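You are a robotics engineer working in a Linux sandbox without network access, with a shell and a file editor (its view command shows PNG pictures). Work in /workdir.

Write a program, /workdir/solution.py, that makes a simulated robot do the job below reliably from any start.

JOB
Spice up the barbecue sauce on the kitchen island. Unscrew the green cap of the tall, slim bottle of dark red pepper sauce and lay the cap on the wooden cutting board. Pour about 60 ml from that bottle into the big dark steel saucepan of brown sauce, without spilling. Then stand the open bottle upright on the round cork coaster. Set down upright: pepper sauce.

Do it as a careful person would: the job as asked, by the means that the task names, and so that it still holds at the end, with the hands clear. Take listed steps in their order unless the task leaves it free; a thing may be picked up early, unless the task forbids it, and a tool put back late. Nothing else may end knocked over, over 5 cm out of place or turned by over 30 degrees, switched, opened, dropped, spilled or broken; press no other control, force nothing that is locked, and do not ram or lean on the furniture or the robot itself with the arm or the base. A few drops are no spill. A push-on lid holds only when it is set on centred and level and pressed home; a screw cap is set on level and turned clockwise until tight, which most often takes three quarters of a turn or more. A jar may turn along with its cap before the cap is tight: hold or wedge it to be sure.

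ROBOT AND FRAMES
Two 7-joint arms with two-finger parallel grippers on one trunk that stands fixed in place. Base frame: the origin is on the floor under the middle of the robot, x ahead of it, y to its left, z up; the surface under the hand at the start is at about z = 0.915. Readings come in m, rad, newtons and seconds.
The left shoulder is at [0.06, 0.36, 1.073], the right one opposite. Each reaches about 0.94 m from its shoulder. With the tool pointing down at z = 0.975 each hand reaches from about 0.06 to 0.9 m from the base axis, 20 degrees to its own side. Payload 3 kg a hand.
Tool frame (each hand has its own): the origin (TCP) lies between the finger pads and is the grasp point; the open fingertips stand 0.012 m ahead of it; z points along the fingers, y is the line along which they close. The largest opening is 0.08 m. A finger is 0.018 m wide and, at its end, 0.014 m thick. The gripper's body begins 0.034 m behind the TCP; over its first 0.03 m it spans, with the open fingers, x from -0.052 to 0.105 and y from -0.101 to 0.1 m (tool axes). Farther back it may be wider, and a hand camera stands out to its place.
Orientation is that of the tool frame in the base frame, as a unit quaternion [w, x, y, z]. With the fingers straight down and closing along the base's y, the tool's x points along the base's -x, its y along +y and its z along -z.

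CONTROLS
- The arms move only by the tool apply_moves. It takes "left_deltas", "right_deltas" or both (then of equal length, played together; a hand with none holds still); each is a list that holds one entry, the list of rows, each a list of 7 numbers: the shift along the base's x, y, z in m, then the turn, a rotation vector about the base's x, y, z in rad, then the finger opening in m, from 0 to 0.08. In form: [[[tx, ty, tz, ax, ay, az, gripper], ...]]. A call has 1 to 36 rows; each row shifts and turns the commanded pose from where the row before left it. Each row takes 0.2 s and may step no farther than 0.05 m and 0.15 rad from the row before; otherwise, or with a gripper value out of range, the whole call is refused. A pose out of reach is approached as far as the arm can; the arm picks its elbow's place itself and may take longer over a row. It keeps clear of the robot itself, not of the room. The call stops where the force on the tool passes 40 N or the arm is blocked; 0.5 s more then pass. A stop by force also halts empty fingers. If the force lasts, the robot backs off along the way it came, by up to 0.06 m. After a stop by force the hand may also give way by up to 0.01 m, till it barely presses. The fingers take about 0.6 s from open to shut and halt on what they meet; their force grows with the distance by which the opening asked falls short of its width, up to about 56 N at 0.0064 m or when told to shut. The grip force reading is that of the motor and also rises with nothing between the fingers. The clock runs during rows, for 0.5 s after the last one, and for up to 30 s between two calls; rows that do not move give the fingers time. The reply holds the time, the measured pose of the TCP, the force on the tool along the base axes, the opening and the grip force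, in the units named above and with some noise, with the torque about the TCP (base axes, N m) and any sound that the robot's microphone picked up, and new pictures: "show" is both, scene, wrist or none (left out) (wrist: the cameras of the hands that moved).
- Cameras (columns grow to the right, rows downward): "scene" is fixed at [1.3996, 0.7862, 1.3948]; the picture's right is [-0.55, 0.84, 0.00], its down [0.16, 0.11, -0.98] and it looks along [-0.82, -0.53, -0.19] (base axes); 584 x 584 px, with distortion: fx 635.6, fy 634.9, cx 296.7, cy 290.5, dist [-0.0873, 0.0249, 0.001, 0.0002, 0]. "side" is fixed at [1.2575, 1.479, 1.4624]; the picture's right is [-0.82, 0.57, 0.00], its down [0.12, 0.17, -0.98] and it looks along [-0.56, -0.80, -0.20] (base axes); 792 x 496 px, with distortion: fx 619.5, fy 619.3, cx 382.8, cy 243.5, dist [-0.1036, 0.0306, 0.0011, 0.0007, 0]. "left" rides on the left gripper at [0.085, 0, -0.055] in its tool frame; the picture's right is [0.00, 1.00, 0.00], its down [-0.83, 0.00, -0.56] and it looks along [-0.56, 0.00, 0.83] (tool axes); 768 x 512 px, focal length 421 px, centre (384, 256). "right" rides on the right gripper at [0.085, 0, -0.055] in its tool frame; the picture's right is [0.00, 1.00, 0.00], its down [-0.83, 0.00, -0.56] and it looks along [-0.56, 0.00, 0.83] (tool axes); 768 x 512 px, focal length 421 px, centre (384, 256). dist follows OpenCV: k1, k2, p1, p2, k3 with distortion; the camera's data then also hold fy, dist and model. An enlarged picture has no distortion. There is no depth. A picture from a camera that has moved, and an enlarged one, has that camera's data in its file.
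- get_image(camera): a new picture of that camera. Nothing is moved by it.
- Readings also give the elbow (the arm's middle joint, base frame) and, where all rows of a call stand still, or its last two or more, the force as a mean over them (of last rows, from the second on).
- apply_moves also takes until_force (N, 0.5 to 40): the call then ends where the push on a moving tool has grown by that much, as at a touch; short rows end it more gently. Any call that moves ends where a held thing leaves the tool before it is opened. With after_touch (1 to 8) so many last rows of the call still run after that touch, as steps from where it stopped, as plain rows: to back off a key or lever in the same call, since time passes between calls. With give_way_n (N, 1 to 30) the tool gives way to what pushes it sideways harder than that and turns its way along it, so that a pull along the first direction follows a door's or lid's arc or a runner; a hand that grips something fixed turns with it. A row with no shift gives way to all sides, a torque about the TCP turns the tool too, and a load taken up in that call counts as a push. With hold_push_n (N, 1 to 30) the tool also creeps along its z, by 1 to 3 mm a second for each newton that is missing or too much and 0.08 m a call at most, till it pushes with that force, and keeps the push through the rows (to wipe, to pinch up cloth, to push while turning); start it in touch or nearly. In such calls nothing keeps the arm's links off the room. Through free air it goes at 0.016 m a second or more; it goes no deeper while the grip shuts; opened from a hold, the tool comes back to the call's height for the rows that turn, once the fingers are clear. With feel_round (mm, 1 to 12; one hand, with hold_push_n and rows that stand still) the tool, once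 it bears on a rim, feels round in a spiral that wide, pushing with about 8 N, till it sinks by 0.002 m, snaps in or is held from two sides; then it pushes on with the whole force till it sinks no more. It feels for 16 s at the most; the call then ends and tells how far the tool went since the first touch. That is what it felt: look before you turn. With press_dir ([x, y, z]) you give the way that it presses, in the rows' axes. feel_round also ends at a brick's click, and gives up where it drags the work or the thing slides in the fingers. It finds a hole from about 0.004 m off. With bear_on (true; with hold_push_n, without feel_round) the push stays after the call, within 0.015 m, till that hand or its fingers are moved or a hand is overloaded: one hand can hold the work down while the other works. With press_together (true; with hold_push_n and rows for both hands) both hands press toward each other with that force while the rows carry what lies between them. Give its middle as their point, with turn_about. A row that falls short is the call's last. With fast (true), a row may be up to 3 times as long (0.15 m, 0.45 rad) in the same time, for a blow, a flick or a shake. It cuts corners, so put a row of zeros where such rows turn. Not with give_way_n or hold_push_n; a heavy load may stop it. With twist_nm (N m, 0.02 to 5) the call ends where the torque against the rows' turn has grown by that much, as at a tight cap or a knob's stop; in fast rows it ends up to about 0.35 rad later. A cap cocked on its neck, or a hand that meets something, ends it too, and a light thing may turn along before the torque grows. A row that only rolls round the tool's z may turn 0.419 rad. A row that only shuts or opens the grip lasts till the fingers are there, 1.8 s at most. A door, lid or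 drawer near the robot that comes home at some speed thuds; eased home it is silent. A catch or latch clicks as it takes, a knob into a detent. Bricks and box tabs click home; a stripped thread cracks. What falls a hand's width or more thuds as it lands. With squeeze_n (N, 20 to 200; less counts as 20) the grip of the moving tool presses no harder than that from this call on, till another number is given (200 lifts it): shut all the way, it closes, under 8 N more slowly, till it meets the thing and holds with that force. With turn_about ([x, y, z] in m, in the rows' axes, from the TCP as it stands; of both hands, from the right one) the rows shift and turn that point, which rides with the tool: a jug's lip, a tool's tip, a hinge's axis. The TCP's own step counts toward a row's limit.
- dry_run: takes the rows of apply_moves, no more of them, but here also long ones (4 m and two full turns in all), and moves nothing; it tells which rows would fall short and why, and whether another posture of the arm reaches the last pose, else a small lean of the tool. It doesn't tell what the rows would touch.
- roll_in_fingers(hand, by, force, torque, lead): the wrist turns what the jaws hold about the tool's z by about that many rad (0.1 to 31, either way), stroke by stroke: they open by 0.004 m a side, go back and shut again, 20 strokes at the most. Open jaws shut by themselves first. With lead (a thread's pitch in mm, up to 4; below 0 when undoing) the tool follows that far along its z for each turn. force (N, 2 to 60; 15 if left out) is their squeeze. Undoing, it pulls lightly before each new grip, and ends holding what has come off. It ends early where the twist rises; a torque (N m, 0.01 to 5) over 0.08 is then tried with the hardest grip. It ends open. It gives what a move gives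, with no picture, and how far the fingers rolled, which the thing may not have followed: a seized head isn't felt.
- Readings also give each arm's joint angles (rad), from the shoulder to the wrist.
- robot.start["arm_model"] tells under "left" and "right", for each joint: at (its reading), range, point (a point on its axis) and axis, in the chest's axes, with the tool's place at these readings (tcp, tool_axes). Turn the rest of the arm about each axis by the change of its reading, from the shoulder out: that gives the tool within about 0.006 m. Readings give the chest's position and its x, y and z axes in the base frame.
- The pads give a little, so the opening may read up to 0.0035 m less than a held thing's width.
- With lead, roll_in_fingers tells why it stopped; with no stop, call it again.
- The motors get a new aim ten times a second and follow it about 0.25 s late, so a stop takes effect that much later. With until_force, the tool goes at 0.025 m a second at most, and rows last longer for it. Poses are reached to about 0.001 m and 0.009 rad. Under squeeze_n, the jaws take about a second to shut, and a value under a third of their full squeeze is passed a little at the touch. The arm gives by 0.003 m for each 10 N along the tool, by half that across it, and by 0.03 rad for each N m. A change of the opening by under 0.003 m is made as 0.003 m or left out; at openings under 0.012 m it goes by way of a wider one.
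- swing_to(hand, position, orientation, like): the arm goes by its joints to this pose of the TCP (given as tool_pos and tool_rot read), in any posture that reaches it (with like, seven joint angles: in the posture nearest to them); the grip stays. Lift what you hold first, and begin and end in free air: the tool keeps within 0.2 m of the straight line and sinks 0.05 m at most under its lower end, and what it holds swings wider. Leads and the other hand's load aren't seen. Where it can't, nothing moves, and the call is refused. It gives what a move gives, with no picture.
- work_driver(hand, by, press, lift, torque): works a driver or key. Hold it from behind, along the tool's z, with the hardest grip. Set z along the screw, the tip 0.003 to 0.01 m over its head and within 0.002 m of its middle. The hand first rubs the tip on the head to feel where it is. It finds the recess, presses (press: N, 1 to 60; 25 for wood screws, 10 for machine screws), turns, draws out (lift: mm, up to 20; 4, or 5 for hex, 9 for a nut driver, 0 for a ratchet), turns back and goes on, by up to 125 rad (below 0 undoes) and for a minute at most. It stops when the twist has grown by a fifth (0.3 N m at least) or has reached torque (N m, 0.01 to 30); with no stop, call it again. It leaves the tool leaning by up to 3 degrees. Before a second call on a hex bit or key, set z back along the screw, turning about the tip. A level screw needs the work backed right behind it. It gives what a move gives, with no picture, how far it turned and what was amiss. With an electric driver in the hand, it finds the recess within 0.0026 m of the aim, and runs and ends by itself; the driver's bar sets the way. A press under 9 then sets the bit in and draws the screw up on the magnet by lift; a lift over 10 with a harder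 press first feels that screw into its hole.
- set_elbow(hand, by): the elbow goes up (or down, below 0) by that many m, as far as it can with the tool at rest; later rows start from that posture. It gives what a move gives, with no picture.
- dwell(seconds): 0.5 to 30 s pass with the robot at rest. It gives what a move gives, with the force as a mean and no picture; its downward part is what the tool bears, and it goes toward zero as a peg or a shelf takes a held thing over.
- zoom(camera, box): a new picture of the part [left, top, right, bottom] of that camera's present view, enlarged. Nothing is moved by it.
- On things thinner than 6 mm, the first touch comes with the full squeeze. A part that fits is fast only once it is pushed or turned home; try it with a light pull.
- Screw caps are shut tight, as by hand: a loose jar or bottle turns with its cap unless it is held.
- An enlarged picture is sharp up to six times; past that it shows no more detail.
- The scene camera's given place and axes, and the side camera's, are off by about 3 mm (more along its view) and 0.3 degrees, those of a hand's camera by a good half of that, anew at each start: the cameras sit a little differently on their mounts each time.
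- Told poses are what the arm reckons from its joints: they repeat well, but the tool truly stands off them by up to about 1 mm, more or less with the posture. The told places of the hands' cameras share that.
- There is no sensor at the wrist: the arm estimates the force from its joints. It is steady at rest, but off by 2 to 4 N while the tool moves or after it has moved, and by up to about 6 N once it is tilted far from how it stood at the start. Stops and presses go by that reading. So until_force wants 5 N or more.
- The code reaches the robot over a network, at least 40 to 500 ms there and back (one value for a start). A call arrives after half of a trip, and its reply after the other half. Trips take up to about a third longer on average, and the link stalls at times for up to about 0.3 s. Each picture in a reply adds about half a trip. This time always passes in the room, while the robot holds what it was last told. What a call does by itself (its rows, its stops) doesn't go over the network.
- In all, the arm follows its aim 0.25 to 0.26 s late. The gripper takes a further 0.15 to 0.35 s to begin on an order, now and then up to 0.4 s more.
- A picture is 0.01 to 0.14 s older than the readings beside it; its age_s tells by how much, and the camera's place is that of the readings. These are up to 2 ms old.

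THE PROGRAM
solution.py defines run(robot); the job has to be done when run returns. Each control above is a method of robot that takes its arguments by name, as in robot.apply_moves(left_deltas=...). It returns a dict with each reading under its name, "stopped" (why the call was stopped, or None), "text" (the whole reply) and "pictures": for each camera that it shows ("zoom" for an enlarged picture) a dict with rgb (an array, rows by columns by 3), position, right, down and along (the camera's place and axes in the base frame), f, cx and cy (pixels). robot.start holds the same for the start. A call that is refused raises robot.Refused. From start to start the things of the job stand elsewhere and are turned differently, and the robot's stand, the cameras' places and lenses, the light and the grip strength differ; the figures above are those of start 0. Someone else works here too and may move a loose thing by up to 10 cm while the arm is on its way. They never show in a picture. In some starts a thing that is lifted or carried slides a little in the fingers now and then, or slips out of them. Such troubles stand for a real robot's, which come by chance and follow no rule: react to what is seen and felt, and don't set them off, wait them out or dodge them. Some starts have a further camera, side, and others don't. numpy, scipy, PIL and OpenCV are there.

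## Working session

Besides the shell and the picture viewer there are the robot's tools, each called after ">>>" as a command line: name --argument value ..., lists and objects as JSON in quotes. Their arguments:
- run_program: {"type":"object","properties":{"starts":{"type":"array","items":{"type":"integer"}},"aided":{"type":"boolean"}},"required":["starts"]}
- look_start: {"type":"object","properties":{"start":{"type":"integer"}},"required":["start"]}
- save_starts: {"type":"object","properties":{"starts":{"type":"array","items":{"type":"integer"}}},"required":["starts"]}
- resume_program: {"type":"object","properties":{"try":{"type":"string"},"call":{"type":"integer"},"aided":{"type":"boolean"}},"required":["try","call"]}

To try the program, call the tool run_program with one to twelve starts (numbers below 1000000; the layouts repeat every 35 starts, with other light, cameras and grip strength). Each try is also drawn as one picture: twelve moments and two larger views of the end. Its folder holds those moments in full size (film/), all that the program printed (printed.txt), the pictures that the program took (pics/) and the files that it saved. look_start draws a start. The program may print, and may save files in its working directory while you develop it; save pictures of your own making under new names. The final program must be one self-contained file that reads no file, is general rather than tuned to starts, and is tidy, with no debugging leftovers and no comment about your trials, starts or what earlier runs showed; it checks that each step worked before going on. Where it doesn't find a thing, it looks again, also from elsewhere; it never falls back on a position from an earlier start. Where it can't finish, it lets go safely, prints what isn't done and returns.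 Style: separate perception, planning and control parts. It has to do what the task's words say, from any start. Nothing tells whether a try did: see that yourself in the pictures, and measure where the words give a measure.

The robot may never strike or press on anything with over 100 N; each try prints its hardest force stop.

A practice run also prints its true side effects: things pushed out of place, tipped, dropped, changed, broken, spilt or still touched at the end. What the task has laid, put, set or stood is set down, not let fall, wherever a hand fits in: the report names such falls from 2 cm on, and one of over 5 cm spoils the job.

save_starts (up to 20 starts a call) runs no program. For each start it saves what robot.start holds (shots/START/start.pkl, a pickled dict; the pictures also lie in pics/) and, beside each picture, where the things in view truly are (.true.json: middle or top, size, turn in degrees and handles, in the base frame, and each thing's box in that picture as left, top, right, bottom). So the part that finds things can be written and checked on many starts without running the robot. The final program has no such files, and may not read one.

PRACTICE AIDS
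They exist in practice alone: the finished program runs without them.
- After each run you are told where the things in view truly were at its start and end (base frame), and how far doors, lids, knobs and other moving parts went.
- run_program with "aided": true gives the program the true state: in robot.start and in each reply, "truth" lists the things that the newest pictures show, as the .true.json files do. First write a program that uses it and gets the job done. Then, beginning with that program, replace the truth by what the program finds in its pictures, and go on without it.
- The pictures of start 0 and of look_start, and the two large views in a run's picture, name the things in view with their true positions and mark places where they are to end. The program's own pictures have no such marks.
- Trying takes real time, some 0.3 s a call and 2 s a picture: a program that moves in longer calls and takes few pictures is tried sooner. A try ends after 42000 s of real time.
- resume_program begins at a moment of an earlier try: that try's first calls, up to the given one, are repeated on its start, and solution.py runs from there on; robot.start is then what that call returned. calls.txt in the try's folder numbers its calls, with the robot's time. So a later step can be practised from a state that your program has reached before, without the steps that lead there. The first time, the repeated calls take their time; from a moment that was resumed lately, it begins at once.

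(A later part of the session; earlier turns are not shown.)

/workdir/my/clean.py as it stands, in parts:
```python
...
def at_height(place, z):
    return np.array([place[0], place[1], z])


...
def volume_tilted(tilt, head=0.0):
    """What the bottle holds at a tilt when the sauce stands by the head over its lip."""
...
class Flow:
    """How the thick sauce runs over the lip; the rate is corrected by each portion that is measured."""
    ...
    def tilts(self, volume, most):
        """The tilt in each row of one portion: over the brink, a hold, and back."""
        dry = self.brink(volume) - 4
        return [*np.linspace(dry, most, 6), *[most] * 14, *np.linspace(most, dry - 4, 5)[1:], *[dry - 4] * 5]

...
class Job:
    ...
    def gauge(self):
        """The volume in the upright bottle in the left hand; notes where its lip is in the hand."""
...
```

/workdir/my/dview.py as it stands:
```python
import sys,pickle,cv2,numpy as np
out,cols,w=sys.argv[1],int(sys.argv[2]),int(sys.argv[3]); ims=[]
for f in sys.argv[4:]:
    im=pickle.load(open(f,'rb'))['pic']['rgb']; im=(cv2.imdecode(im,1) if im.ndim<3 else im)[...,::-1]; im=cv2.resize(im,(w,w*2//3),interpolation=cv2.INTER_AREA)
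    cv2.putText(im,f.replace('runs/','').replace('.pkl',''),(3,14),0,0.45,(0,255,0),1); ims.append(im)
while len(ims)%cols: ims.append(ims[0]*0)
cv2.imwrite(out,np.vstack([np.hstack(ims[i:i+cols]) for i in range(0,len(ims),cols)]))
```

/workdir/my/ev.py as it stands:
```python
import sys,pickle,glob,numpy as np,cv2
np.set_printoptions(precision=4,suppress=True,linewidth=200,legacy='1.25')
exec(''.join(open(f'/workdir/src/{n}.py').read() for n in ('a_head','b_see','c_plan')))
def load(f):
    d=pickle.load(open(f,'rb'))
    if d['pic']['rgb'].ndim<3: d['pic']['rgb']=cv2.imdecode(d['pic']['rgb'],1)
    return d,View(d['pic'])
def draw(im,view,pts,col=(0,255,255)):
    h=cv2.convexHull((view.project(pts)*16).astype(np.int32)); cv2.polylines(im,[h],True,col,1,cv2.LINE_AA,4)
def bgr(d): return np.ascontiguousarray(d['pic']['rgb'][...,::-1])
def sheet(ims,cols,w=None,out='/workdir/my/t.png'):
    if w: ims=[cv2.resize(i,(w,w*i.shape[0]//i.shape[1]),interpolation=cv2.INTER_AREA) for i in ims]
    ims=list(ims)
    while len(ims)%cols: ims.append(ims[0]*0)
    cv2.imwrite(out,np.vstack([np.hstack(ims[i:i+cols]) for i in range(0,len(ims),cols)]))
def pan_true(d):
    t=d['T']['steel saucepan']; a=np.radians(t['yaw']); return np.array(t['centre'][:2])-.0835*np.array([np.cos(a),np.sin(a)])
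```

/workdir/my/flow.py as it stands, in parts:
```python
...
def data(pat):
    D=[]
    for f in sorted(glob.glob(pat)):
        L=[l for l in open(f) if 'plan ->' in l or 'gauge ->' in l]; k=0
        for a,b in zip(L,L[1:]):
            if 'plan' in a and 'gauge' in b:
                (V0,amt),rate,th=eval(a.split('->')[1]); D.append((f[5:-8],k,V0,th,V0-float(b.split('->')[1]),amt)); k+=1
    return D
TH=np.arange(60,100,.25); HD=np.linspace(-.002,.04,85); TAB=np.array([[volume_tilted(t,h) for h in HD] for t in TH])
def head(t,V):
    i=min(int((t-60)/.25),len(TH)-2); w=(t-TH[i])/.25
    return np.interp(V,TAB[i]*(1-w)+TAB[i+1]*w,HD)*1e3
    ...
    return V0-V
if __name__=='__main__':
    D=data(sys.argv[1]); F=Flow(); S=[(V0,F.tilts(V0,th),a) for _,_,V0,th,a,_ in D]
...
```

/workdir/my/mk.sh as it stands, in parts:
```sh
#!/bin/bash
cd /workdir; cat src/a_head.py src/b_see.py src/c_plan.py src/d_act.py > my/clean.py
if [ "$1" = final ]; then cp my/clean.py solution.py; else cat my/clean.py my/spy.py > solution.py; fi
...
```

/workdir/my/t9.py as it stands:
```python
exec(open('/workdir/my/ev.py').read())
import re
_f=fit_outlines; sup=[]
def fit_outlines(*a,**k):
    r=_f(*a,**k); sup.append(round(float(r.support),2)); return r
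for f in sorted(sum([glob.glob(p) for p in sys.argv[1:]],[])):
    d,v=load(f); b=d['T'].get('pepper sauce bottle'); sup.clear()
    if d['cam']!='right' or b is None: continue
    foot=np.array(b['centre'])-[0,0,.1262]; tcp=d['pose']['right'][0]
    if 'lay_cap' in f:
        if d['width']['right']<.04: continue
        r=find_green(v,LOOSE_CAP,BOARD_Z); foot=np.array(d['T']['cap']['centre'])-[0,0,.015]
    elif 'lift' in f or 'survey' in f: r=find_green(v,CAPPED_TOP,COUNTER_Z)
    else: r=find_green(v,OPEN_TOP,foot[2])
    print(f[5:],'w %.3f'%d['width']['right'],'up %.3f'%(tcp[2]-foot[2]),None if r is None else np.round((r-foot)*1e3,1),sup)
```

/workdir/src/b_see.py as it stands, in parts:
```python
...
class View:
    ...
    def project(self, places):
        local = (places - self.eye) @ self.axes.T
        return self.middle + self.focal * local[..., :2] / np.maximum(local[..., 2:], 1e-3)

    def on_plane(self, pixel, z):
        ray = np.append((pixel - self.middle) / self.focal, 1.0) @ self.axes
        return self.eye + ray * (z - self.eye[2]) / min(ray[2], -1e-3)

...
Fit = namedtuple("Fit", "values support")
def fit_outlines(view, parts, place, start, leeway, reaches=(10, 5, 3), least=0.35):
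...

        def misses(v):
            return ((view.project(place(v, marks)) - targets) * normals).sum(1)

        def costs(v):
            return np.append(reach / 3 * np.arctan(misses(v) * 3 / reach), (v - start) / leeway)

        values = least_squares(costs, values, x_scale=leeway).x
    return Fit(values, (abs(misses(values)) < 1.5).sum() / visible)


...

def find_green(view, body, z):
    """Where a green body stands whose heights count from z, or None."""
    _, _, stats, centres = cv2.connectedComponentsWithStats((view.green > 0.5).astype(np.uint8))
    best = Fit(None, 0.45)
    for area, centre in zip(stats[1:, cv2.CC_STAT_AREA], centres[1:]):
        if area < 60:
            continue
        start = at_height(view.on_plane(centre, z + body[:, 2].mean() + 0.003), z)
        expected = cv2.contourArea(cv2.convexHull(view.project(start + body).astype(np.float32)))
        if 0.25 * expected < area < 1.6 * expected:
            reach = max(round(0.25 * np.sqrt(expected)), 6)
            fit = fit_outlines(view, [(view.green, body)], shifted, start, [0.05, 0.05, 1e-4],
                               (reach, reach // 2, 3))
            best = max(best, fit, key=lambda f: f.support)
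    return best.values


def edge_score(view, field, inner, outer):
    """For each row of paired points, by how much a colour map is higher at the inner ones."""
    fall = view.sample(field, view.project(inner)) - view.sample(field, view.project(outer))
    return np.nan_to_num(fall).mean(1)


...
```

View /workdir/my/t.png

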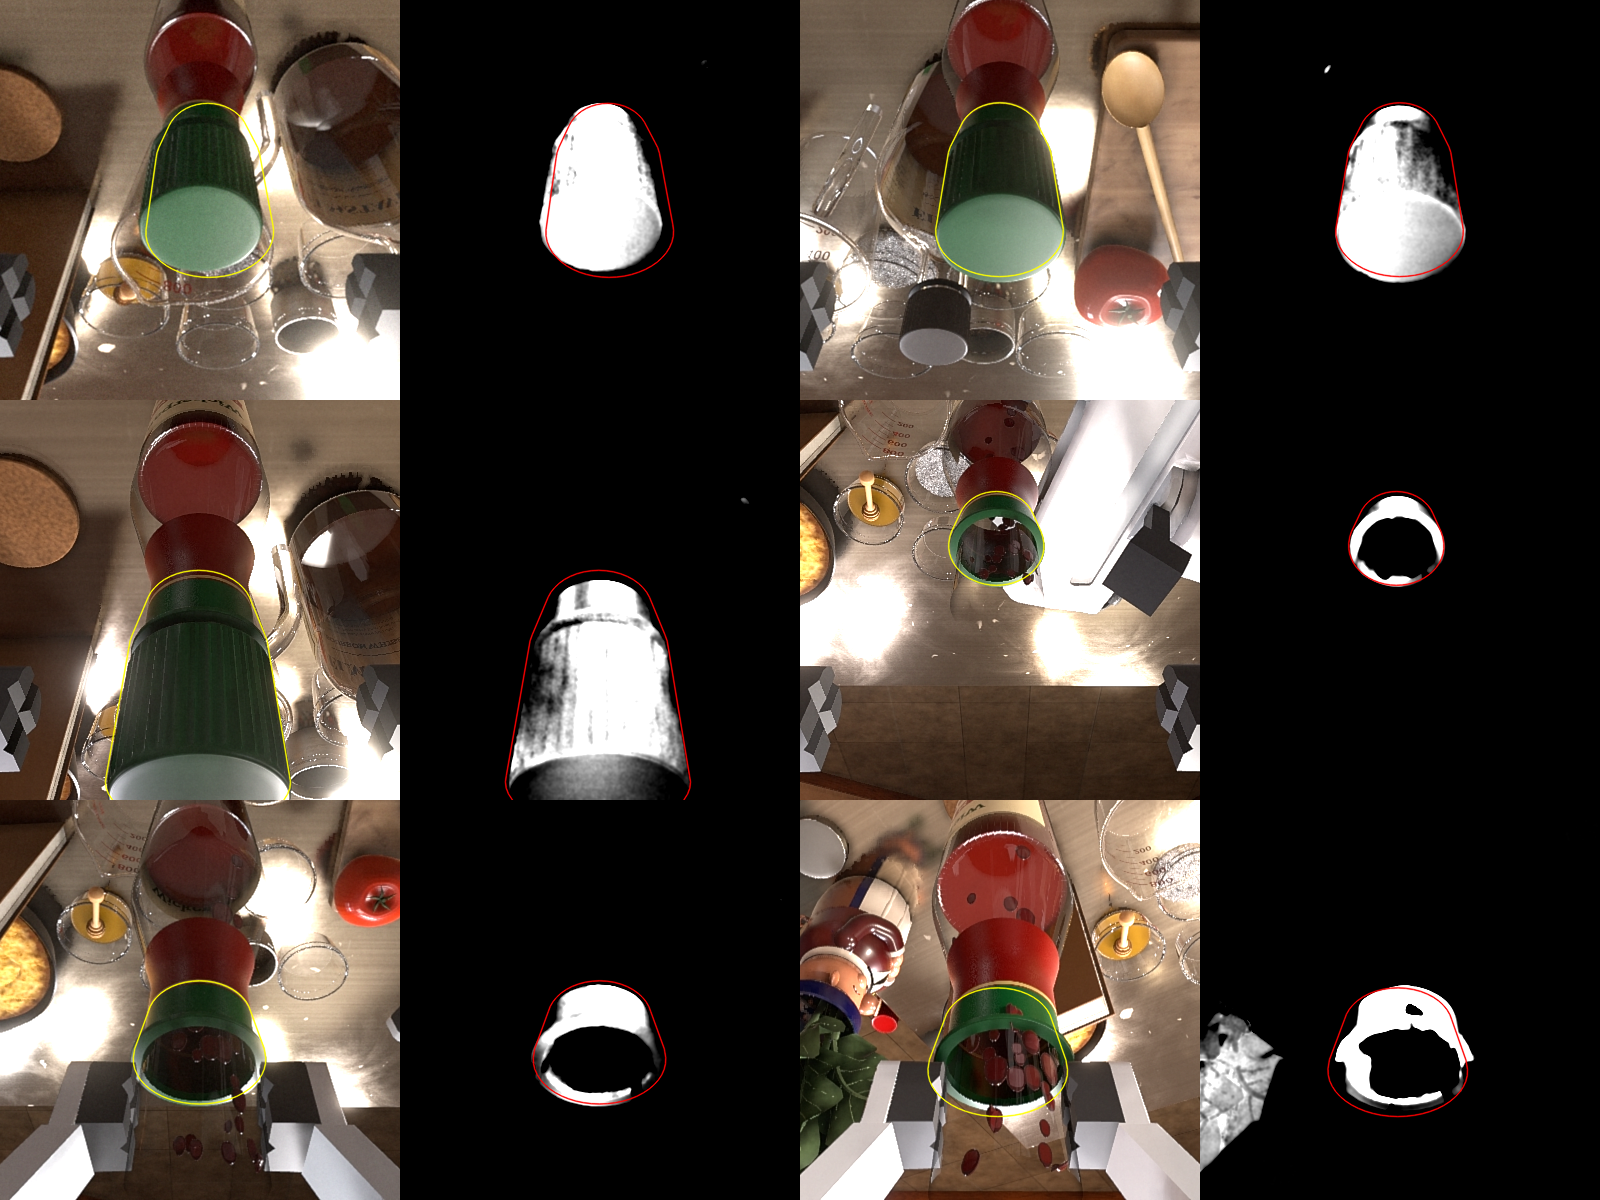

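```bash
cd /workdir && python - <<'E'
s=open('src/b_see.py').read()
s=s.replace('''    return Fit(values, (abs(misses(values)) < 1.5).sum() / visible)
''','''    millimetre = 0.001 * view.focal / np.linalg.norm(place(values, marks) - view.eye, axis=1)
    return Fit(values, (abs(misses(values)) < np.maximum(1.5, 0.8 * millimetre)).sum() / visible)
''')
a=s.index('def find_green'); b=s.index('def edge_score')
s=s[:a]+'''def find_green(view, body, z):
    """Where a green body stands whose heights count from z, or None."""
    mask = cv2.morphologyEx((view.green > 0.4).astype(np.uint8), cv2.MORPH_CLOSE, np.ones((7, 7)))
    best = Fit(None, 0.4)
    for blob in cv2.findContours(mask, cv2.RETR_EXTERNAL, cv2.CHAIN_APPROX_SIMPLE)[0]:
        hull = cv2.moments(cv2.convexHull(blob))
        if hull["m00"] < 60:
            continue
        centre = np.array([hull["m10"], hull["m01"]]) / hull["m00"]
        start = at_height(view.on_plane(centre, z + body[:, 2].mean() + 0.003), z)
        expected = cv2.contourArea(cv2.convexHull(view.project(start + body).astype(np.float32)))
        if 0.4 * expected < hull["m00"] < 1.6 * expected:
            reach = max(round(0.25 * np.sqrt(expected)), 6)
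            fit = fit_outlines(view, [(view.green, body)], shifted, start, [0.05, 0.05, 1e-4],
                               (reach, reach // 2, max(reach // 5, 3)), least=0.25)
            best = max(best, fit, key=lambda f: f.support)
    return best.values


'''+s[b:]
open('src/b_see.py','w').write(s)
E
python my/t9.py 'runs/010*/d_*lift*' 'runs/010*/d_*pass_to_right*' 'runs/010*/d_*stand*' 'runs/010*/d_*lay*' 'runs/010*/d_04*' | grep -v "w 0.03[0-9]"
```

```text
010_start0/d_04_survey.pkl w 0.080 up 0.485 [-2.5 -1.5  0.2] [0.97]
010_start0/d_05_lift_bottle.pkl w 0.080 up 0.485 [-2.6 -1.7  0.2] [0.99]
010_start0/d_06_lift_bottle.pkl w 0.080 up 0.336 [-0.6 -2.   0.3] [0.89]
010_start0/d_07_lift_bottle.pkl w 0.080 up 0.281 [-0.  -2.   0.4] [0.64]
010_start0/d_08_lift_bottle.pkl w 0.080 up 0.240 [ 0.6 -2.2  0.3] [0.62]
010_start0/d_19_lay_cap.pkl w 0.055 up 0.192 None []
010_start1/d_04_survey.pkl w 0.080 up 0.486 [1.2 1.1 0.2] [0.87]
010_start1/d_05_lift_bottle.pkl w 0.080 up 0.486 [1.5 1.1 0.2] [0.84]
010_start1/d_06_lift_bottle.pkl w 0.080 up 0.336 [0.  2.  0.1] [0.84]
010_start1/d_07_lift_bottle.pkl w 0.080 up 0.282 [0.6 1.8 0.2] [0.93]
010_start1/d_08_lift_bottle.pkl w 0.080 up 0.240 [1.1 2.  0.2] [0.75]
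010_start1/d_19_lay_cap.pkl w 0.055 up 0.171 [-2.6  0.2 -0. ] [0.56]
010_start1/d_28_pass_to_right.pkl w 0.080 up 0.286 [-1.2  1.7 -0.1] [0.22, 0.9]
010_start1/d_29_pass_to_right.pkl w 0.080 up 0.271 [-0.2  1.7 -0.1] [0.22, 0.83]
010_start1/d_30_pass_to_right.pkl w 0.029 up 0.237 [-0.1  2.1 -0.1] [0.61]
010_start1/d_31_pass_to_right.pkl w 0.029 up 0.237 [ 0.3  2.6 -0.2] [0.6]
010_start1/d_32_pass_to_right.pkl w 0.029 up 0.237 [-0.5  2.8 -0.2] [0.59]
010_start1/d_33_stand_bottle.pkl w 0.029 up 0.236 [-0.2  1.8 -0.2] [0.2, 0.52]
010_start1/d_34_stand_bottle.pkl w 0.029 up 0.237 [ 0.9  2.  -0.1] [0.59]
010_start1/d_35_stand_bottle.pkl w 0.029 up 0.236 [ 0.1  2.1 -0.2] [0.6]
010_start1/d_36_stand_bottle.pkl w 0.029 up 0.237 [ 0.1  1.8 -0.2] [0.6]
010_start1/d_37_stand_bottle.pkl w 0.080 up 0.355 [ 0.5  1.6 -0. ] [0.99]
010_start2/d_04_survey.pkl w 0.080 up 0.485 [1.  0.1 0.2] [0.99]
010_start2/d_05_lift_bottle.pkl w 0.080 up 0.485 [ 0.7 -0.2  0.2] [0.98]
010_start2/d_06_lift_bottle.pkl w 0.080 up 0.337 [1.9 0.2 0.2] [0.89]
010_start2/d_07_lift_bottle.pkl w 0.080 up 0.281 [2.2 0.1 0.2] [0.78]
010_start2/d_08_lift_bottle.pkl w 0.080 up 0.240 [ 2.6 -0.   0.2] [0.48]
010_start2/d_19_lay_cap.pkl w 0.055 up 0.170 [ 0.2  0.8 -0. ] [0.54]
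010_start2/d_26_pass_to_right.pkl w 0.080 up 0.293 [ 1.4  0.4 -0.1] [0.83]
010_start4/d_04_survey.pkl w 0.080 up 0.487 [-0.7 -1.6  0.2] [0.84]
010_start4/d_05_lift_bottle.pkl w 0.080 up 0.486 [-0.6 -2.2  0.2] [0.78]
010_start4/d_06_lift_bottle.pkl w 0.080 up 0.336 [ 0.5 -2.1  0.1] [0.64]
010_start4/d_07_lift_bottle.pkl w 0.080 up 0.282 [-0.4 -2.3 -0. ] [0.44]
010_start4/d_08_lift_bottle.pkl w 0.080 up 0.486 [-0.9 -1.3  0.2] [0.92]
010_start4/d_09_lift_bottle.pkl w 0.080 up 0.337 [ 0.3 -2.1  0.1] [0.64]
010_start4/d_10_lift_bottle.pkl w 0.080 up 0.282 [-0.2 -2.4 -0.1] [0.57]
010_start4/d_11_lift_bottle.pkl w 0.080 up 0.486 [-0.7 -1.9  0.2] [0.79]
010_start4/d_12_lift_bottle.pkl w 0.080 up 0.337 [-0.  -2.8  0.1] [0.64]
010_start4/d_13_lift_bottle.pkl w 0.080 up 0.282 [-0.1 -1.9 -0.2] [0.68]
010_start4/d_14_lift_bottle.pkl w 0.080 up 0.487 [-0.6 -1.7  0.2] [0.82]
010_start4/d_15_lift_bottle.pkl w 0.080 up 0.337 [ 0.3 -2.4  0.1] [0.66]
010_start4/d_16_lift_bottle.pkl w 0.080 up 0.282 [-0.1 -2.  -0.1] [0.58]
010_start4/d_17_lift_bottle.pkl w 0.080 up 0.487 [-0.2 -1.9  0.2] [0.77]
010_start4/d_18_lift_bottle.pkl w 0.080 up 0.337 [ 0.1 -2.8  0.1] [0.66]
010_start4/d_19_lift_bottle.pkl w 0.080 up 0.283 [-0.9 -1.9 -0.1] [0.58]
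010_start5/d_04_survey.pkl w 0.080 up 0.486 [-1.3  2.2  0.2] [0.99]
010_start5/d_05_lift_bottle.pkl w 0.080 up 0.486 [-1.2  1.9  0.2] [0.98]
010_start5/d_06_lift_bottle.pkl w 0.080 up 0.337 [0.  0.3 0.2] [0.98]
010_start5/d_07_lift_bottle.pkl w 0.080 up 0.281 [1.8 0.1 0.4] [0.58]
010_start5/d_08_lift_bottle.pkl w 0.080 up 0.486 [-1.1  1.9  0.2] [0.97]
010_start5/d_09_lift_bottle.pkl w 0.080 up 0.336 [0.2 0.  0.2] [0.93]
010_start5/d_10_lift_bottle.pkl w 0.080 up 0.281 [1.3 0.  0.4] [0.66]
010_start5/d_11_lift_bottle.pkl w 0.080 up 0.485 [-0.6  1.5  0.2] [0.93]
010_start5/d_12_lift_bottle.pkl w 0.080 up 0.337 [0.1 0.3 0.2] [0.93]
010_start5/d_13_lift_bottle.pkl w 0.080 up 0.282 [ 1.  -0.   0.4] [0.69]
010_start5/d_14_lift_bottle.pkl w 0.080 up 0.241 None [0.38]
010_start5/d_25_lay_cap.pkl w 0.055 up 0.165 [ 2.7 -2.  -5. ] [0.48]
010_start5/d_32_pass_to_right.pkl w 0.080 up 0.292 [-0.1 -0.8  0. ] [0.89]
010_start5/d_33_pass_to_right.pkl w 0.080 up 0.277 [ 0.1 -0.5  0. ] [0.82]
010_start5/d_34_pass_to_right.pkl w 0.029 up 0.242 [ 1.1 -0.4  0.1] [0.63]
010_start5/d_35_pass_to_right.pkl w 0.029 up 0.241 [ 0.6 -0.7  0.1] [0.64]
010_start5/d_36_pass_to_right.pkl w 0.029 up 0.242 [ 0.8 -0.5  0. ] [0.6]
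010_start5/d_37_stand_bottle.pkl w 0.029 up 0.241 [ 0.3 -0.5 -0. ] [0.72]
010_start5/d_38_stand_bottle.pkl w 0.029 up 0.241 [ 0.3 -0.6  0.1] [0.79]
010_start5/d_39_stand_bottle.pkl w 0.029 up 0.242 [ 1.8 -1.5  0.1] [0.71]
010_start5/d_40_stand_bottle.pkl w 0.029 up 0.241 [ 0.2 -0.5  0. ] [0.72]
010_start5/d_41_stand_bottle.pkl w 0.080 up 0.356 [-0.2  0.8  0. ] [0.97]
010_start6/d_04_survey.pkl w 0.080 up 0.485 [-1.4  1.   0.2] [0.78]
010_start6/d_05_lift_bottle.pkl w 0.080 up 0.485 [-1.2  0.8  0.2] [0.73]
010_start6/d_06_lift_bottle.pkl w 0.080 up 0.336 [-0.1  1.5  0.1] [0.8]
010_start6/d_07_lift_bottle.pkl w 0.080 up 0.281 [-0.3  1.3 -0.2] [0.73]
010_start6/d_08_lift_bottle.pkl w 0.080 up 0.240 [-0.   1.4  0.1] [0.75]
010_start6/d_19_lay_cap.pkl w 0.055 up 0.192 None []
```

```bash
cd /workdir && cat > my/flow2.py <<'E'
src=open('/workdir/my/flow.py').read(); exec(src[:src.index("if __name__")])
F=Flow(); D=data('runs/010*/log.txt')
S=[(V0,F.tilts(V0,th),a) for _,_,V0,th,a,_ in D]
old=[(V0,list(np.linspace(77,th+.15,5))+[th+.15]*21+[th-2],V0-V1) for V0,V1,th in((354.6,303.4,83.35),(303.4,262,85.3),(294.6,280.6,83.35),(280.6,245.5,85.3),(357.3,297.4,83.35),(297.4,250.4,85.3),(340,298,83.35),(298,256,85.3))]
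HOLD=np.array([volume_tilted(t) for t in TH])
print([(t,round(volume_tilted(t))) for t in range(72,92,2)])
def simx(V0,tilts,k,n,dth,slope):
    V=V0
    for t in tilts:
        t=t+dth+slope*(t-84)
        V-=k*(max(V-np.interp(t,TH,HOLD),0)/30)**n*.2
    return V0-V
def simh(V0,tilts,k,n,dth,slope):
    V=V0
    for t in tilts:
        t=t+dth+slope*(t-84)
        V-=k*(max(head(max(t,60),V),0)/8)**n*.2
    return V0-V
for sim in (simx,simh):
  for x0,free in (([10,1,0,0],[0,1]),([10,1,0,0],[0,2]),([10,1,0,0],[0,1,2]),([10,1,0,0],[0,2,3]),([10,1,0,0],[0,1,2,3])):
    def P(x): p=np.array(x0,float); p[free]=x; return p
    r=least_squares(lambda x:[sim(V0,t,*P(x))-a for V0,t,a in S+old],np.array(x0)[free]); print(sim.__name__,P(r.x),np.round(r.fun),'rms %.1f'%r.fun.std())
print([(d[0],round(d[2]),round(d[3],1),round(d[4])) for d in D])
E
python my/flow2.py
```

```text
[(72, 400), (74, 391), (76, 378), (78, 360), (80, 332), (82, 289), (84, 237), (86, 183), (88, 128), (90, 77)]
simx [3.0583 1.273  0.     0.    ] [-12.   3.   3.   7.  -0.   9.   4.  -4.   6.   3.   1. -11.  -2.  -3.   3.] rms 5.9
simx [ 5.3183  1.     -0.697   0.    ] [-12.   1.   0.   7.  -0.   9.   5.  -3.   6.   0.  -0. -10.  -2.  -3.   3.] rms 5.6
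simx [ 8.3869  0.5882 -1.232   0.    ] [-11.   1.  -5.   8.  -2.   9.   2.  -2.   7.  -2.   1. -10.  -2.  -1.   3.] rms 5.5
simx [ 7.7444  1.     -1.1084 -0.2013] [-5.  2. -1.  5. -5.  6. -0.  3.  5. -2. -4. -3. -4.  2.  1.] rms 3.8
simx [ 2.7505  1.904  -0.3585 -0.2172] [-4.  1.  1.  5. -5.  6.  1.  4.  5. -1. -5. -3. -5.  1.  0.] rms 3.7
simh [11.5237  1.4252  0.      0.    ] [-10.   2.   2.   7.  -0.   8.   4.  -2.   6.   1.  -1.  -9.  -3.  -2.   2.] rms 5.1
simh [15.305   1.     -0.7809  0.    ] [-10.   1.  -0.   7.  -1.   8.   4.  -2.   6.  -1.  -1.  -9.  -3.  -2.   2.] rms 4.8
simh [15.3884  0.8216 -0.9607  0.    ] [-9.  2. -1.  7. -2.  8.  3. -1.  6. -1. -0. -8. -3. -1.  2.] rms 4.8
simh [19.836   1.     -1.0638 -0.1604] [-4.  2. -1.  5. -5.  6. -0.  3.  5. -2. -4. -3. -5.  2.  1.] rms 3.7
simh [15.9644  2.0338 -0.1378 -0.1767] [-4.  1.  1.  4. -4.  6.  1.  4.  5. -1. -5. -3. -5.  1.  0.] rms 3.6
[('010_start1', 354, 83.1, 44), ('010_start1', 310, 83.0, 11), ('010_start1', 299, 82.8, 5), ('010_start2', 280, 86.0, 26), ('010_start2', 254, 87.8, 44), ('010_start5', 279, 86.0, 24), ('010_start5', 255, 88.0, 42)]
```

```bash
cd /workdir && python - <<'E'
exec(open('/workdir/my/ev.py').read())
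for f in ['runs/010_start1/d_14_pass_to_left.gauge.pkl',sorted(glob.glob('runs/010_start1/d_*'))[-1]]:
    d,v=load(f)
    for n in ('pepper sauce bottle','steel saucepan','cap','cork coaster'): print(d['T'][n])
E
cat runs/010_start1/printed.txt; cut -c1-230 runs/010_start1/log.txt | sed -n '1,200p' | grep -v "^   #" | head -130
```

```text
{'name': 'pepper sauce bottle', 'centre': [0.38, -0.051, 1.286], 'size': [0.058, 0.058, 0.253], 'yaw': -21.0, 'tilt': 0, 'foot_top_z': [1.159, 1.413]}
{'name': 'steel saucepan', 'centre': [0.603, 0.383, 1.011], 'size': [0.364, 0.197, 0.149], 'yaw': -169.0, 'tilt': 0, 'foot_top_z': [0.937, 1.086]}
{'name': 'lid', 'centre': [0.38, -0.051, 1.401], 'size': [0.035, 0.035, 0.03], 'yaw': -21.0, 'tilt': 0, 'foot_top_z': [1.386, 1.416]}
{'name': 'cork coaster', 'centre': [0.578, -0.271, 0.919], 'size': [0.1, 0.1, 0.008], 'yaw': 162.0, 'tilt': 0, 'foot_top_z': [0.915, 0.923]}
{'name': 'pepper sauce bottle', 'centre': [0.576, -0.27, 1.049], 'size': [0.058, 0.058, 0.253], 'yaw': -50.0, 'tilt': 0, 'foot_top_z': [0.923, 1.176]}
{'name': 'steel saucepan', 'centre': [0.603, 0.383, 1.011], 'size': [0.364, 0.197, 0.149], 'yaw': -169.0, 'tilt': 0, 'foot_top_z': [0.937, 1.086]}
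{'name': 'lid', 'centre': [0.57, 0.209, 0.952], 'size': [0.035, 0.035, 0.03], 'yaw': -144.0, 'tilt': 0, 'foot_top_z': [0.937, 0.967]}
{'name': 'cork coaster', 'centre': [0.578, -0.271, 0.919], 'size': [0.1, 0.1, 0.008], 'yaw': 162.0, 'tilt': 0, 'foot_top_z': [0.915, 0.923]}
poured 44 ml
poured 54 ml
poured 59 ml
#1    1.8 survey apply l p[0.3999, 0.2794, 1.4002] q[0.18, -0.22, 0.0, 1.39, 0.08, 2.3, 0.22] F[-2.4, -0.3, 1.4] w0.08 g0.1 
       find_board -> Board(middle=array([0.674, 0.349, 0.937]), yaw=0, support=0.37123972431023244)
#3    6.0 survey apply l p[0.5596, 0.3513, 1.4004] q[0.09, 0.18, -0.09, 0.91, 0.02, 2.19, 0.01] F[-0.3, -0.8, 2.2] w0.08 g0.2 
       find_board -> Board(middle=array([0.683, 0.349, 0.937]), yaw=0, support=0.48833210504894764)
       find_pan -> [0.686 0.4   1.057]
#6   11.1 survey apply r p[0.3296, -0.1211, 1.4009] q[0.22, -0.25, 0.28, 1.42, 0.29, 2.25, 0.63] F[0.7, 0.0, -0.4] w0.08 g0.0 
       find_coaster -> [ 0.5791 -0.2701  0.923 ]
#8   16.9 survey apply l p[0.4708, 0.1991, 1.3006] q[0.14, -0.19, -0.26, 2.13, 1.35, 1.99, 1.16] F[-0.3, -0.1, 4.0] w0.08 g0.0 
#9   17.7 lift_bottle apply r p[0.33, -0.1208, 1.4008] q[0.22, -0.25, 0.28, 1.42, 0.29, 2.25, 0.63] F[0.0, 1.0, -2.2] w0.08 g0.1 
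       find_green -> [ 0.5255 -0.1569  0.915 ]
#11   20.6 lift_bottle apply r p[0.5257, -0.1578, 1.2512] q[0.15, -0.16, 0.23, 1.78, 0.04, 1.52, 0.38] F[0.1, 0.6, -1.9] w0.08 g0.0 
       find_green -> [ 0.524  -0.156   0.9149]
#13   21.9 lift_bottle apply r p[0.5243, -0.1564, 1.1964] q[0.16, -0.18, 0.24, 1.94, 0.04, 1.37, 0.38] F[-0.5, 1.5, -0.3] w0.08 g0.1 
       find_green -> [ 0.5246 -0.1562  0.915 ]
#15   24.5 lift_bottle apply r p[0.5245, -0.1565, 1.155] q[0.16, -0.18, 0.24, 2.04, 0.04, 1.27, 0.38] F[-0.6, -0.7, -0.8] w0.08 g0.0 
#17   26.2 lift_bottle apply r p[0.5246, -0.1567, 1.1552] q[0.16, -0.18, 0.24, 2.05, 0.05, 1.27, 0.38] F[-0.5, -1.1, -0.8] w0.0344 g44.1 
#19   28.1 lift_bottle apply r p[0.5244, -0.1568, 1.1755] q[0.16, -0.18, 0.24, 2.0, 0.05, 1.32, 0.38] F[1.0, -0.1, -8.3] w0.0344 g45.6 
#21   30.2 lift_bottle apply r p[0.5248, -0.1576, 1.28] q[0.15, -0.15, 0.23, 1.7, 0.04, 1.59, 0.39] F[1.0, -0.1, -6.8] w0.0342 g45.3 
#23   34.3 pass_to_left apply r p[0.3806, -0.0505, 1.3994] q[0.28, -0.2, 0.39, 1.41, 0.08, 1.92, 0.7] F[-0.4, 0.9, -7.3] w0.0342 g45.4 
#25   36.6 pass_to_left apply l p[0.4012, 0.0058, 1.2847] q[0.33, -0.33, 0.04, 2.31, 1.59, 1.56, 1.16] F[-1.1, 0.1, 2.9] w0.08 g0.1 
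       find_sleeve -> Fit(values=array([ 0.378 , -0.0619,  1.3369]), support=0.5970149253731343)
       find_sauce_surface -> Fit(values=array([ 0.385 , -0.0404,  1.3222]), support=0.5888888888888889)
#27   37.8 pass_to_left apply l p[0.3971, -0.0039, 1.2626] q[0.34, -0.31, 0.05, 2.34, 1.61, 1.54, 1.11] F[-3.4, 1.9, 4.9] w0.08 g0.0 
#28   40.4 pass_to_left apply l p[0.381, -0.0499, 1.2621] q[0.39, -0.29, 0.13, 2.32, 1.68, 1.44, 1.1] F[-0.3, -1.0, 2.6] w0.08 g0.1 
#29   42.3 pass_to_left apply l p[0.3807, -0.0494, 1.2618] q[0.39, -0.29, 0.13, 2.32, 1.68, 1.44, 1.1] F[-0.8, -1.2, 3.1] w0.0575 g44.1 
       find_sleeve -> Fit(values=array([ 0.3814, -0.0533,  1.3399]), support=0.6538461538461539)
       find_sauce_surface -> Fit(values=array([ 0.3821, -0.0509,  1.3168]), support=0.5333333333333333)
       gauge -> 355.1886178993584
#31   66.4 unscrew_cap roll_ r p[0.3814, -0.0503, 1.4088] q[0.61, -0.16, 0.13, 1.35, 0.02, 1.95, -3.26] F[-0.3, 0.7, -0.6] w0.034 g40.1 it has come off its thread and is still held fingers rolled: -7.156 strokes: 3
#32   67.3 unscrew_cap apply r p[0.3814, -0.0504, 1.4089] q[0.61, -0.16, 0.13, 1.35, 0.02, 1.95, -3.26] F[-0.2, 0.7, -0.6] w0.034 g40.6 
#33   69.3 unscrew_cap apply r p[0.3807, -0.0503, 1.4439] q[0.61, -0.07, 0.14, 1.13, 0.01, 2.07, -3.25] F[0.2, 0.7, -0.9] w0.034 g40.4 
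#35   75.6 unscrew_cap apply l p[0.5605, 0.4504, 1.2704] q[-0.1, -0.03, -0.52, 2.02, 1.41, 1.89, 1.12] F[-1.6, -2.3, -4.6] w0.0575 g45.6 
#37   83.4 unscrew_cap apply r p[0.38, -0.0494, 1.3995] q[0.31, -0.2, 0.38, 1.4, 0.08, 1.92, 0.7] F[-0.2, 1.5, -0.9] w0.034 g39.9 
#38   85.8 lay_cap apply r p[0.4164, 0.0467, 1.3304] q[0.44, -0.29, 0.34, 1.82, 0.12, 1.19, -0.08] F[0.7, 0.9, -1.7] w0.034 g40.2 
       find_board -> Board(middle=array([0.671, 0.316, 0.937]), yaw=0, support=0.4044316562686695)
       find_pan -> [0.686 0.4   1.057]
       choose_cap_spot -> [0.569 0.208 0.937]
!!! MOVED empty ramekin [0.782, 0.046, 0.941] [0.926, 0.115, 0.941]
#40   89.2 lay_cap apply r p[0.5691, 0.2089, 1.1076] q[0.71, 0.9, 0.35, 0.63, -0.27, 1.64, -0.11] F[-1.1, 0.4, -0.2] w0.034 g40.5 
!!! MOVED empty ramekin [0.926, 0.115, 0.941] [0.782, 0.046, 0.941]
!!! MOVED empty ramekin [0.782, 0.046, 0.941] [0.926, 0.115, 0.941]
!!! MOVED empty ramekin [0.926, 0.115, 0.941] [0.782, 0.046, 0.941]
!!! MOVED empty ramekin [0.782, 0.046, 0.941] [0.926, 0.115, 0.941]
#42   91.1 lay_cap apply r p[0.5688, 0.2094, 0.9773] q[0.63, 0.83, 0.35, 1.09, -0.26, 1.25, -0.06] F[-0.2, 0.3, -0.4] w0.034 g40.0 
!!! MOVED empty ramekin [0.926, 0.115, 0.941] [0.782, 0.046, 0.941]
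!!! MOVED empty ramekin [0.782, 0.046, 0.941] [0.926, 0.115, 0.941]
#43   93.2 lay_cap apply r p[0.5692, 0.2089, 0.9517] q[0.63, 0.86, 0.34, 1.13, -0.27, 1.2, -0.06] F[-1.6, 0.7, 0.0] w0.034 g40.0 stopped in row 2 (right hand): the force on the tool changed by as much as was asked; the commanded p
!!! MOVED empty ramekin [0.926, 0.115, 0.941] [0.782, 0.046, 0.941]
!!! MOVED empty ramekin [0.782, 0.046, 0.941] [0.926, 0.115, 0.941]
#44   94.5 lay_cap apply r p[0.5693, 0.209, 0.9515] q[0.63, 0.86, 0.34, 1.12, -0.27, 1.2, -0.06] F[-1.4, 0.6, -0.4] w0.055 g0.0 
!!! MOVED empty ramekin [0.926, 0.115, 0.941] [0.782, 0.046, 0.941]
!!! MOVED empty ramekin [0.782, 0.046, 0.941] [0.926, 0.115, 0.941]
#45   96.5 lay_cap apply r p[0.5691, 0.2087, 1.1077] q[0.71, 0.89, 0.33, 0.64, -0.26, 1.63, -0.11] F[0.0, 0.2, -1.3] w0.055 g0.1 
!!! MOVED empty ramekin [0.926, 0.115, 0.941] [0.782, 0.046, 0.941]
!!! MOVED empty ramekin [0.782, 0.046, 0.941] [0.926, 0.115, 0.941]
       find_green -> [0.5674 0.2092 0.937 ]
#47   99.8 lay_cap apply r p[0.416, 0.046, 1.3299] q[0.44, -0.29, 0.35, 1.82, 0.12, 1.19, -0.08] F[-1.4, 1.0, 0.4] w0.08 g0.0 
       find_sleeve -> Fit(values=array([0.5631, 0.4477, 1.3488]), support=0.6153846153846154)
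       find_sauce_surface -> Fit(values=array([0.5633, 0.4472, 1.3245]), support=0.6)
       gauge -> 353.19519162059385
#49  103.6 pour apply l p[0.8148, 0.5083, 1.2416] q[-0.12, 0.52, -0.43, 1.4, 1.83, 1.44, 1.26] F[-2.6, -0.5, -4.1] w0.0575 g45.1 
#50  106.2 pour dwell l p[0.8153, 0.5071, 1.2414] q[-0.12, 0.52, -0.43, 1.4, 1.83, 1.44, 1.26] F[-1.8, 0.0, -5.0] w0.0575 g44.8 
       find_sleeve -> Fit(values=array([0.8185, 0.5061, 1.3192]), support=0.6923076923076923)
       find_sauce_surface -> Fit(values=array([0.8188, 0.5062, 1.2952]), support=0.6444444444444445)
       gauge -> 353.6398481380101
#52  107.8 pour apply r p[0.3775, 0.0267, 1.3293] q[0.47, -0.44, 0.32, 1.97, 0.18, 1.15, -0.13] F[1.0, 1.4, -0.9] w0.08 g0.1 
       find_pan -> [0.686 0.4   1.057]
       plan -> ((353.6398481380101, 36.0), 0.58, 83.09449442212815)
#54  112.3 pour apply l p[0.8158, 0.507, 1.1428] q[-0.09, 0.62, -0.47, 1.49, 1.91, 1.5, -0.2] F[-1.4, 0.4, -4.8] w0.0575 g45.0 
#55  118.7 pour apply l p[0.8155, 0.5074, 1.1513] q[-0.07, 0.62, -0.49, 1.49, 1.92, 1.5, -0.12] F[-0.9, -1.5, -4.4] w0.0575 g44.7 
#56  122.2 pour apply l p[0.8155, 0.5079, 1.2418] q[-0.12, 0.52, -0.42, 1.4, 1.83, 1.44, 1.25] F[-1.0, -0.6, -2.7] w0.0575 g45.0 
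#57  124.8 pour dwell l p[0.8156, 0.5076, 1.2414] q[-0.12, 0.52, -0.42, 1.4, 1.83, 1.44, 1.25] F[-1.6, -0.2, -3.3] w0.0575 g45.1 
       find_sleeve -> Fit(values=array([0.8183, 0.506 , 1.3196]), support=0.6538461538461539)
       find_sauce_surface -> Fit(values=array([0.8191, 0.5062, 1.2751]), support=0.7111111111111111)
       gauge -> 310.07743290918955
#59  126.2 pour apply r p[0.3774, 0.0266, 1.3298] q[0.47, -0.44, 0.32, 1.97, 0.18, 1.16, -0.13] F[1.4, 0.6, -0.3] w0.08 g0.1 
       find_pan -> [0.683 0.4   1.057]
       plan -> ((310.07743290918955, 16.437584771179445), 0.7658219978468552, 82.99876935520383)
#61  130.7 pour apply l p[0.8126, 0.5076, 1.139] q[-0.09, 0.62, -0.47, 1.5, 1.91, 1.51, -0.25] F[-1.1, -0.5, -2.0] w0.0575 g45.0 
#62  137.2 pour apply l p[0.8129, 0.5073, 1.1462] q[-0.09, 0.61, -0.46, 1.5, 1.9, 1.5, -0.18] F[-0.3, -2.2, -3.5] w0.0575 g44.8 
#63  140.6 pour apply l p[0.8126, 0.5076, 1.2418] q[-0.12, 0.52, -0.42, 1.42, 1.83, 1.44, 1.24] F[-3.2, 0.0, -4.4] w0.0575 g44.8 
#64  143.3 pour dwell l p[0.8127, 0.5077, 1.2416] q[-0.12, 0.52, -0.42, 1.42, 1.83, 1.44, 1.25] F[-1.8, -0.2, -4.0] w0.0575 g45.5 
       find_sleeve -> Fit(values=array([0.8153, 0.5066, 1.3194]), support=0.6538461538461539)
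       find_sauce_surface -> Fit(values=array([0.8162, 0.5065, 1.2703]), support=0.6666666666666666)
       gauge -> 299.3661368218004
#66  144.6 pour apply r p[0.3764, 0.0274, 1.3307] q[0.47, -0.44, 0.32, 1.97, 0.18, 1.16, -0.13] F[1.1, -0.1, -1.3] w0.08 g0.0 
       find_pan -> [0.686 0.4   1.057]
       plan -> ((299.3661368218004, 5.726288683790301), 0.4594931987081131, 82.77144924139895)
#68  149.2 pour apply l p[0.8159, 0.5072, 1.1373] q[-0.06, 0.64, -0.5, 1.5, 1.93, 1.51, -0.26] F[0.5, -2.2, -3.8] w0.0575 g45.0 
#69  155.6 pour apply l p[0.8154, 0.5073, 1.1458] q[-0.07, 0.62, -0.49, 1.49, 1.92, 1.51, -0.18] F[-0.5, -1.0, -5.7] w0.0575 g44.9 
#70  159.1 pour apply l p[0.8154, 0.5067, 1.2423] q[-0.12, 0.52, -0.42, 1.4, 1.83, 1.44, 1.25] F[-1.1, -1.5, -4.1] w0.0575 g45.1 
#71  161.7 pour dwell l p[0.8156, 0.5072, 1.2422] q[-0.13, 0.52, -0.42, 1.4, 1.83, 1.44, 1.25] F[-1.0, -0.9, -3.5] w0.0575 g45.1 
       find_sleeve -> Fit(values=array([0.819 , 0.506 , 1.3201]), support=0.6538461538461539)
       find_sauce_surface -> Fit(values=array([0.8193, 0.506 , 1.2688]), support=0.6777777777777778)
       gauge -> 294.36973950663594
#73  164.6 pass_to_right apply r p[0.3789, -0.0499, 1.4504] q[0.3, -0.04, 0.44, 1.08, 0.02, 2.11, 0.76] F[0.2, 0.5, -3.0] w0.08 g0.1 
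#74  172.5 pass_to_right apply l p[0.3874, -0.0342, 1.2654] q[0.39, -0.3, 0.09, 2.33, 1.65, 1.47, 1.11] F[-0.9, 0.9, -2.7] w0.0575 g45.3 
#75  173.3 pass_to_right apply l p[0.381, -0.0517, 1.2654] q[0.41, -0.29, 0.11, 2.32, 1.68, 1.43, 1.11] F[-2.5, 2.2, -2.3] w0.0575 g45.6 
       find_green -> [ 0.3814 -0.0513  1.161 ]
#77  174.5 pass_to_right apply r p[0.3804, -0.0509, 1.4344] q[0.29, -0.1, 0.42, 1.19, 0.04, 2.05, 0.73] F[-1.0, 0.9, -2.3] w0.08 g0.0 
#79  176.8 pass_to_right apply r p[0.3807, -0.0508, 1.4] q[0.28, -0.19, 0.4, 1.4, 0.08, 1.93, 0.7] F[0.8, -0.4, -1.0] w0.08 g0.1 
#80  178.2 pass_to_right apply r p[0.3811, -0.051, 1.4001] q[0.28, -0.19, 0.4, 1.39, 0.08, 1.93, 0.7] F[0.9, -1.0, -0.9] w0.0286 g45.2 
#82  179.7 pass_to_right apply l p[0.3811, -0.0514, 1.2655] q[0.41, -0.29, 0.11, 2.32, 1.68, 1.43, 1.11] F[-1.9, 0.2, 2.1] w0.08 g0.0 
#84  181.8 pass_to_right apply l p[0.4324, 0.0901, 1.2656] q[0.26, -0.29, -0.12, 2.31, 1.46, 1.73, 1.11] F[-1.6, 0.5, 3.4] w0.08 g0.1 
#86  185.8 stand_bottle apply r p[0.5388, -0.2205, 1.4] q[0.09, 0.01, 0.2, 1.18, -0.0, 1.95, 0.8] F[0.3, 1.0, -0.6] w0.0286 g45.0 
       find_coaster -> None
#88  189.5 stand_bottle apply r p[0.5773, -0.2701, 1.192] q[0.03, -0.12, 0.13, 1.89, 0.01, 1.37, 0.68] F[-0.6, 1.5, -1.0] w0.0286 g45.1 
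       find_coaster -> [ 0.5776 -0.2688  0.923 ]
#90  191.1 stand_bottle apply r p[0.5761, -0.2681, 1.1923] q[0.03, -0.12, 0.14, 1.89, 0.01, 1.37, 0.69] F[-0.2, 0.0, -0.3] w0.0286 g44.8 
       find_coaster -> [ 0.5775 -0.2688  0.923 ]
#92  192.5 stand_bottle apply r p[0.5755, -0.2684, 1.1733] q[0.03, -0.12, 0.14, 1.94, 0.01, 1.32, 0.68] F[0.9, -0.2, -1.3] w0.0286 g45.1 
#93  194.2 stand_bottle apply r p[0.5762, -0.2687, 1.1603] q[0.03, -0.12, 0.14, 1.97, 0.01, 1.29, 0.69] F[1.3, 0.2, -0.1] w0.0286 g44.6 stopped in row 2 (right hand): the force on the tool changed by as much as was asked; the comm
#95  197.0 stand_bottle apply r p[0.5762, -0.2686, 1.1583] q[0.03, -0.12, 0.14, 1.98, 0.01, 1.28, 0.68] F[0.7, -0.3, 1.0] w0.0798 g0.1 
#96  198.5 stand_bottle apply r p[0.5757, -0.2689, 1.2779] q[0.03, -0.09, 0.13, 1.64, 0.01, 1.59, 0.69] F[0.6, 1.2, -0.8] w0.0798 g0.1 
       find_green -> [ 0.5764 -0.2683  0.923 ]
```

```bash
cd /workdir && python my/dview.py my/t.png 3 520 runs/010_start{1,5}/d_*stand* runs/010_start1/d_2[345]*pour.pkl; grep -h "find_coaster" runs/010_start{1,5,6}/log.txt
```

```text
       find_coaster -> [ 0.5791 -0.2701  0.923 ]
       find_coaster -> None
       find_coaster -> [ 0.5776 -0.2688  0.923 ]
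       find_coaster -> [ 0.5775 -0.2688  0.923 ]
       find_coaster -> [ 0.3622 -0.3097  0.923 ]
       find_coaster -> [ 0.3632 -0.3078  0.923 ]
       find_coaster -> [ 0.3619 -0.3076  0.923 ]
       find_coaster -> [ 0.3621 -0.3079  0.923 ]
       find_coaster -> [ 0.3438 -0.2814  0.923 ]
```

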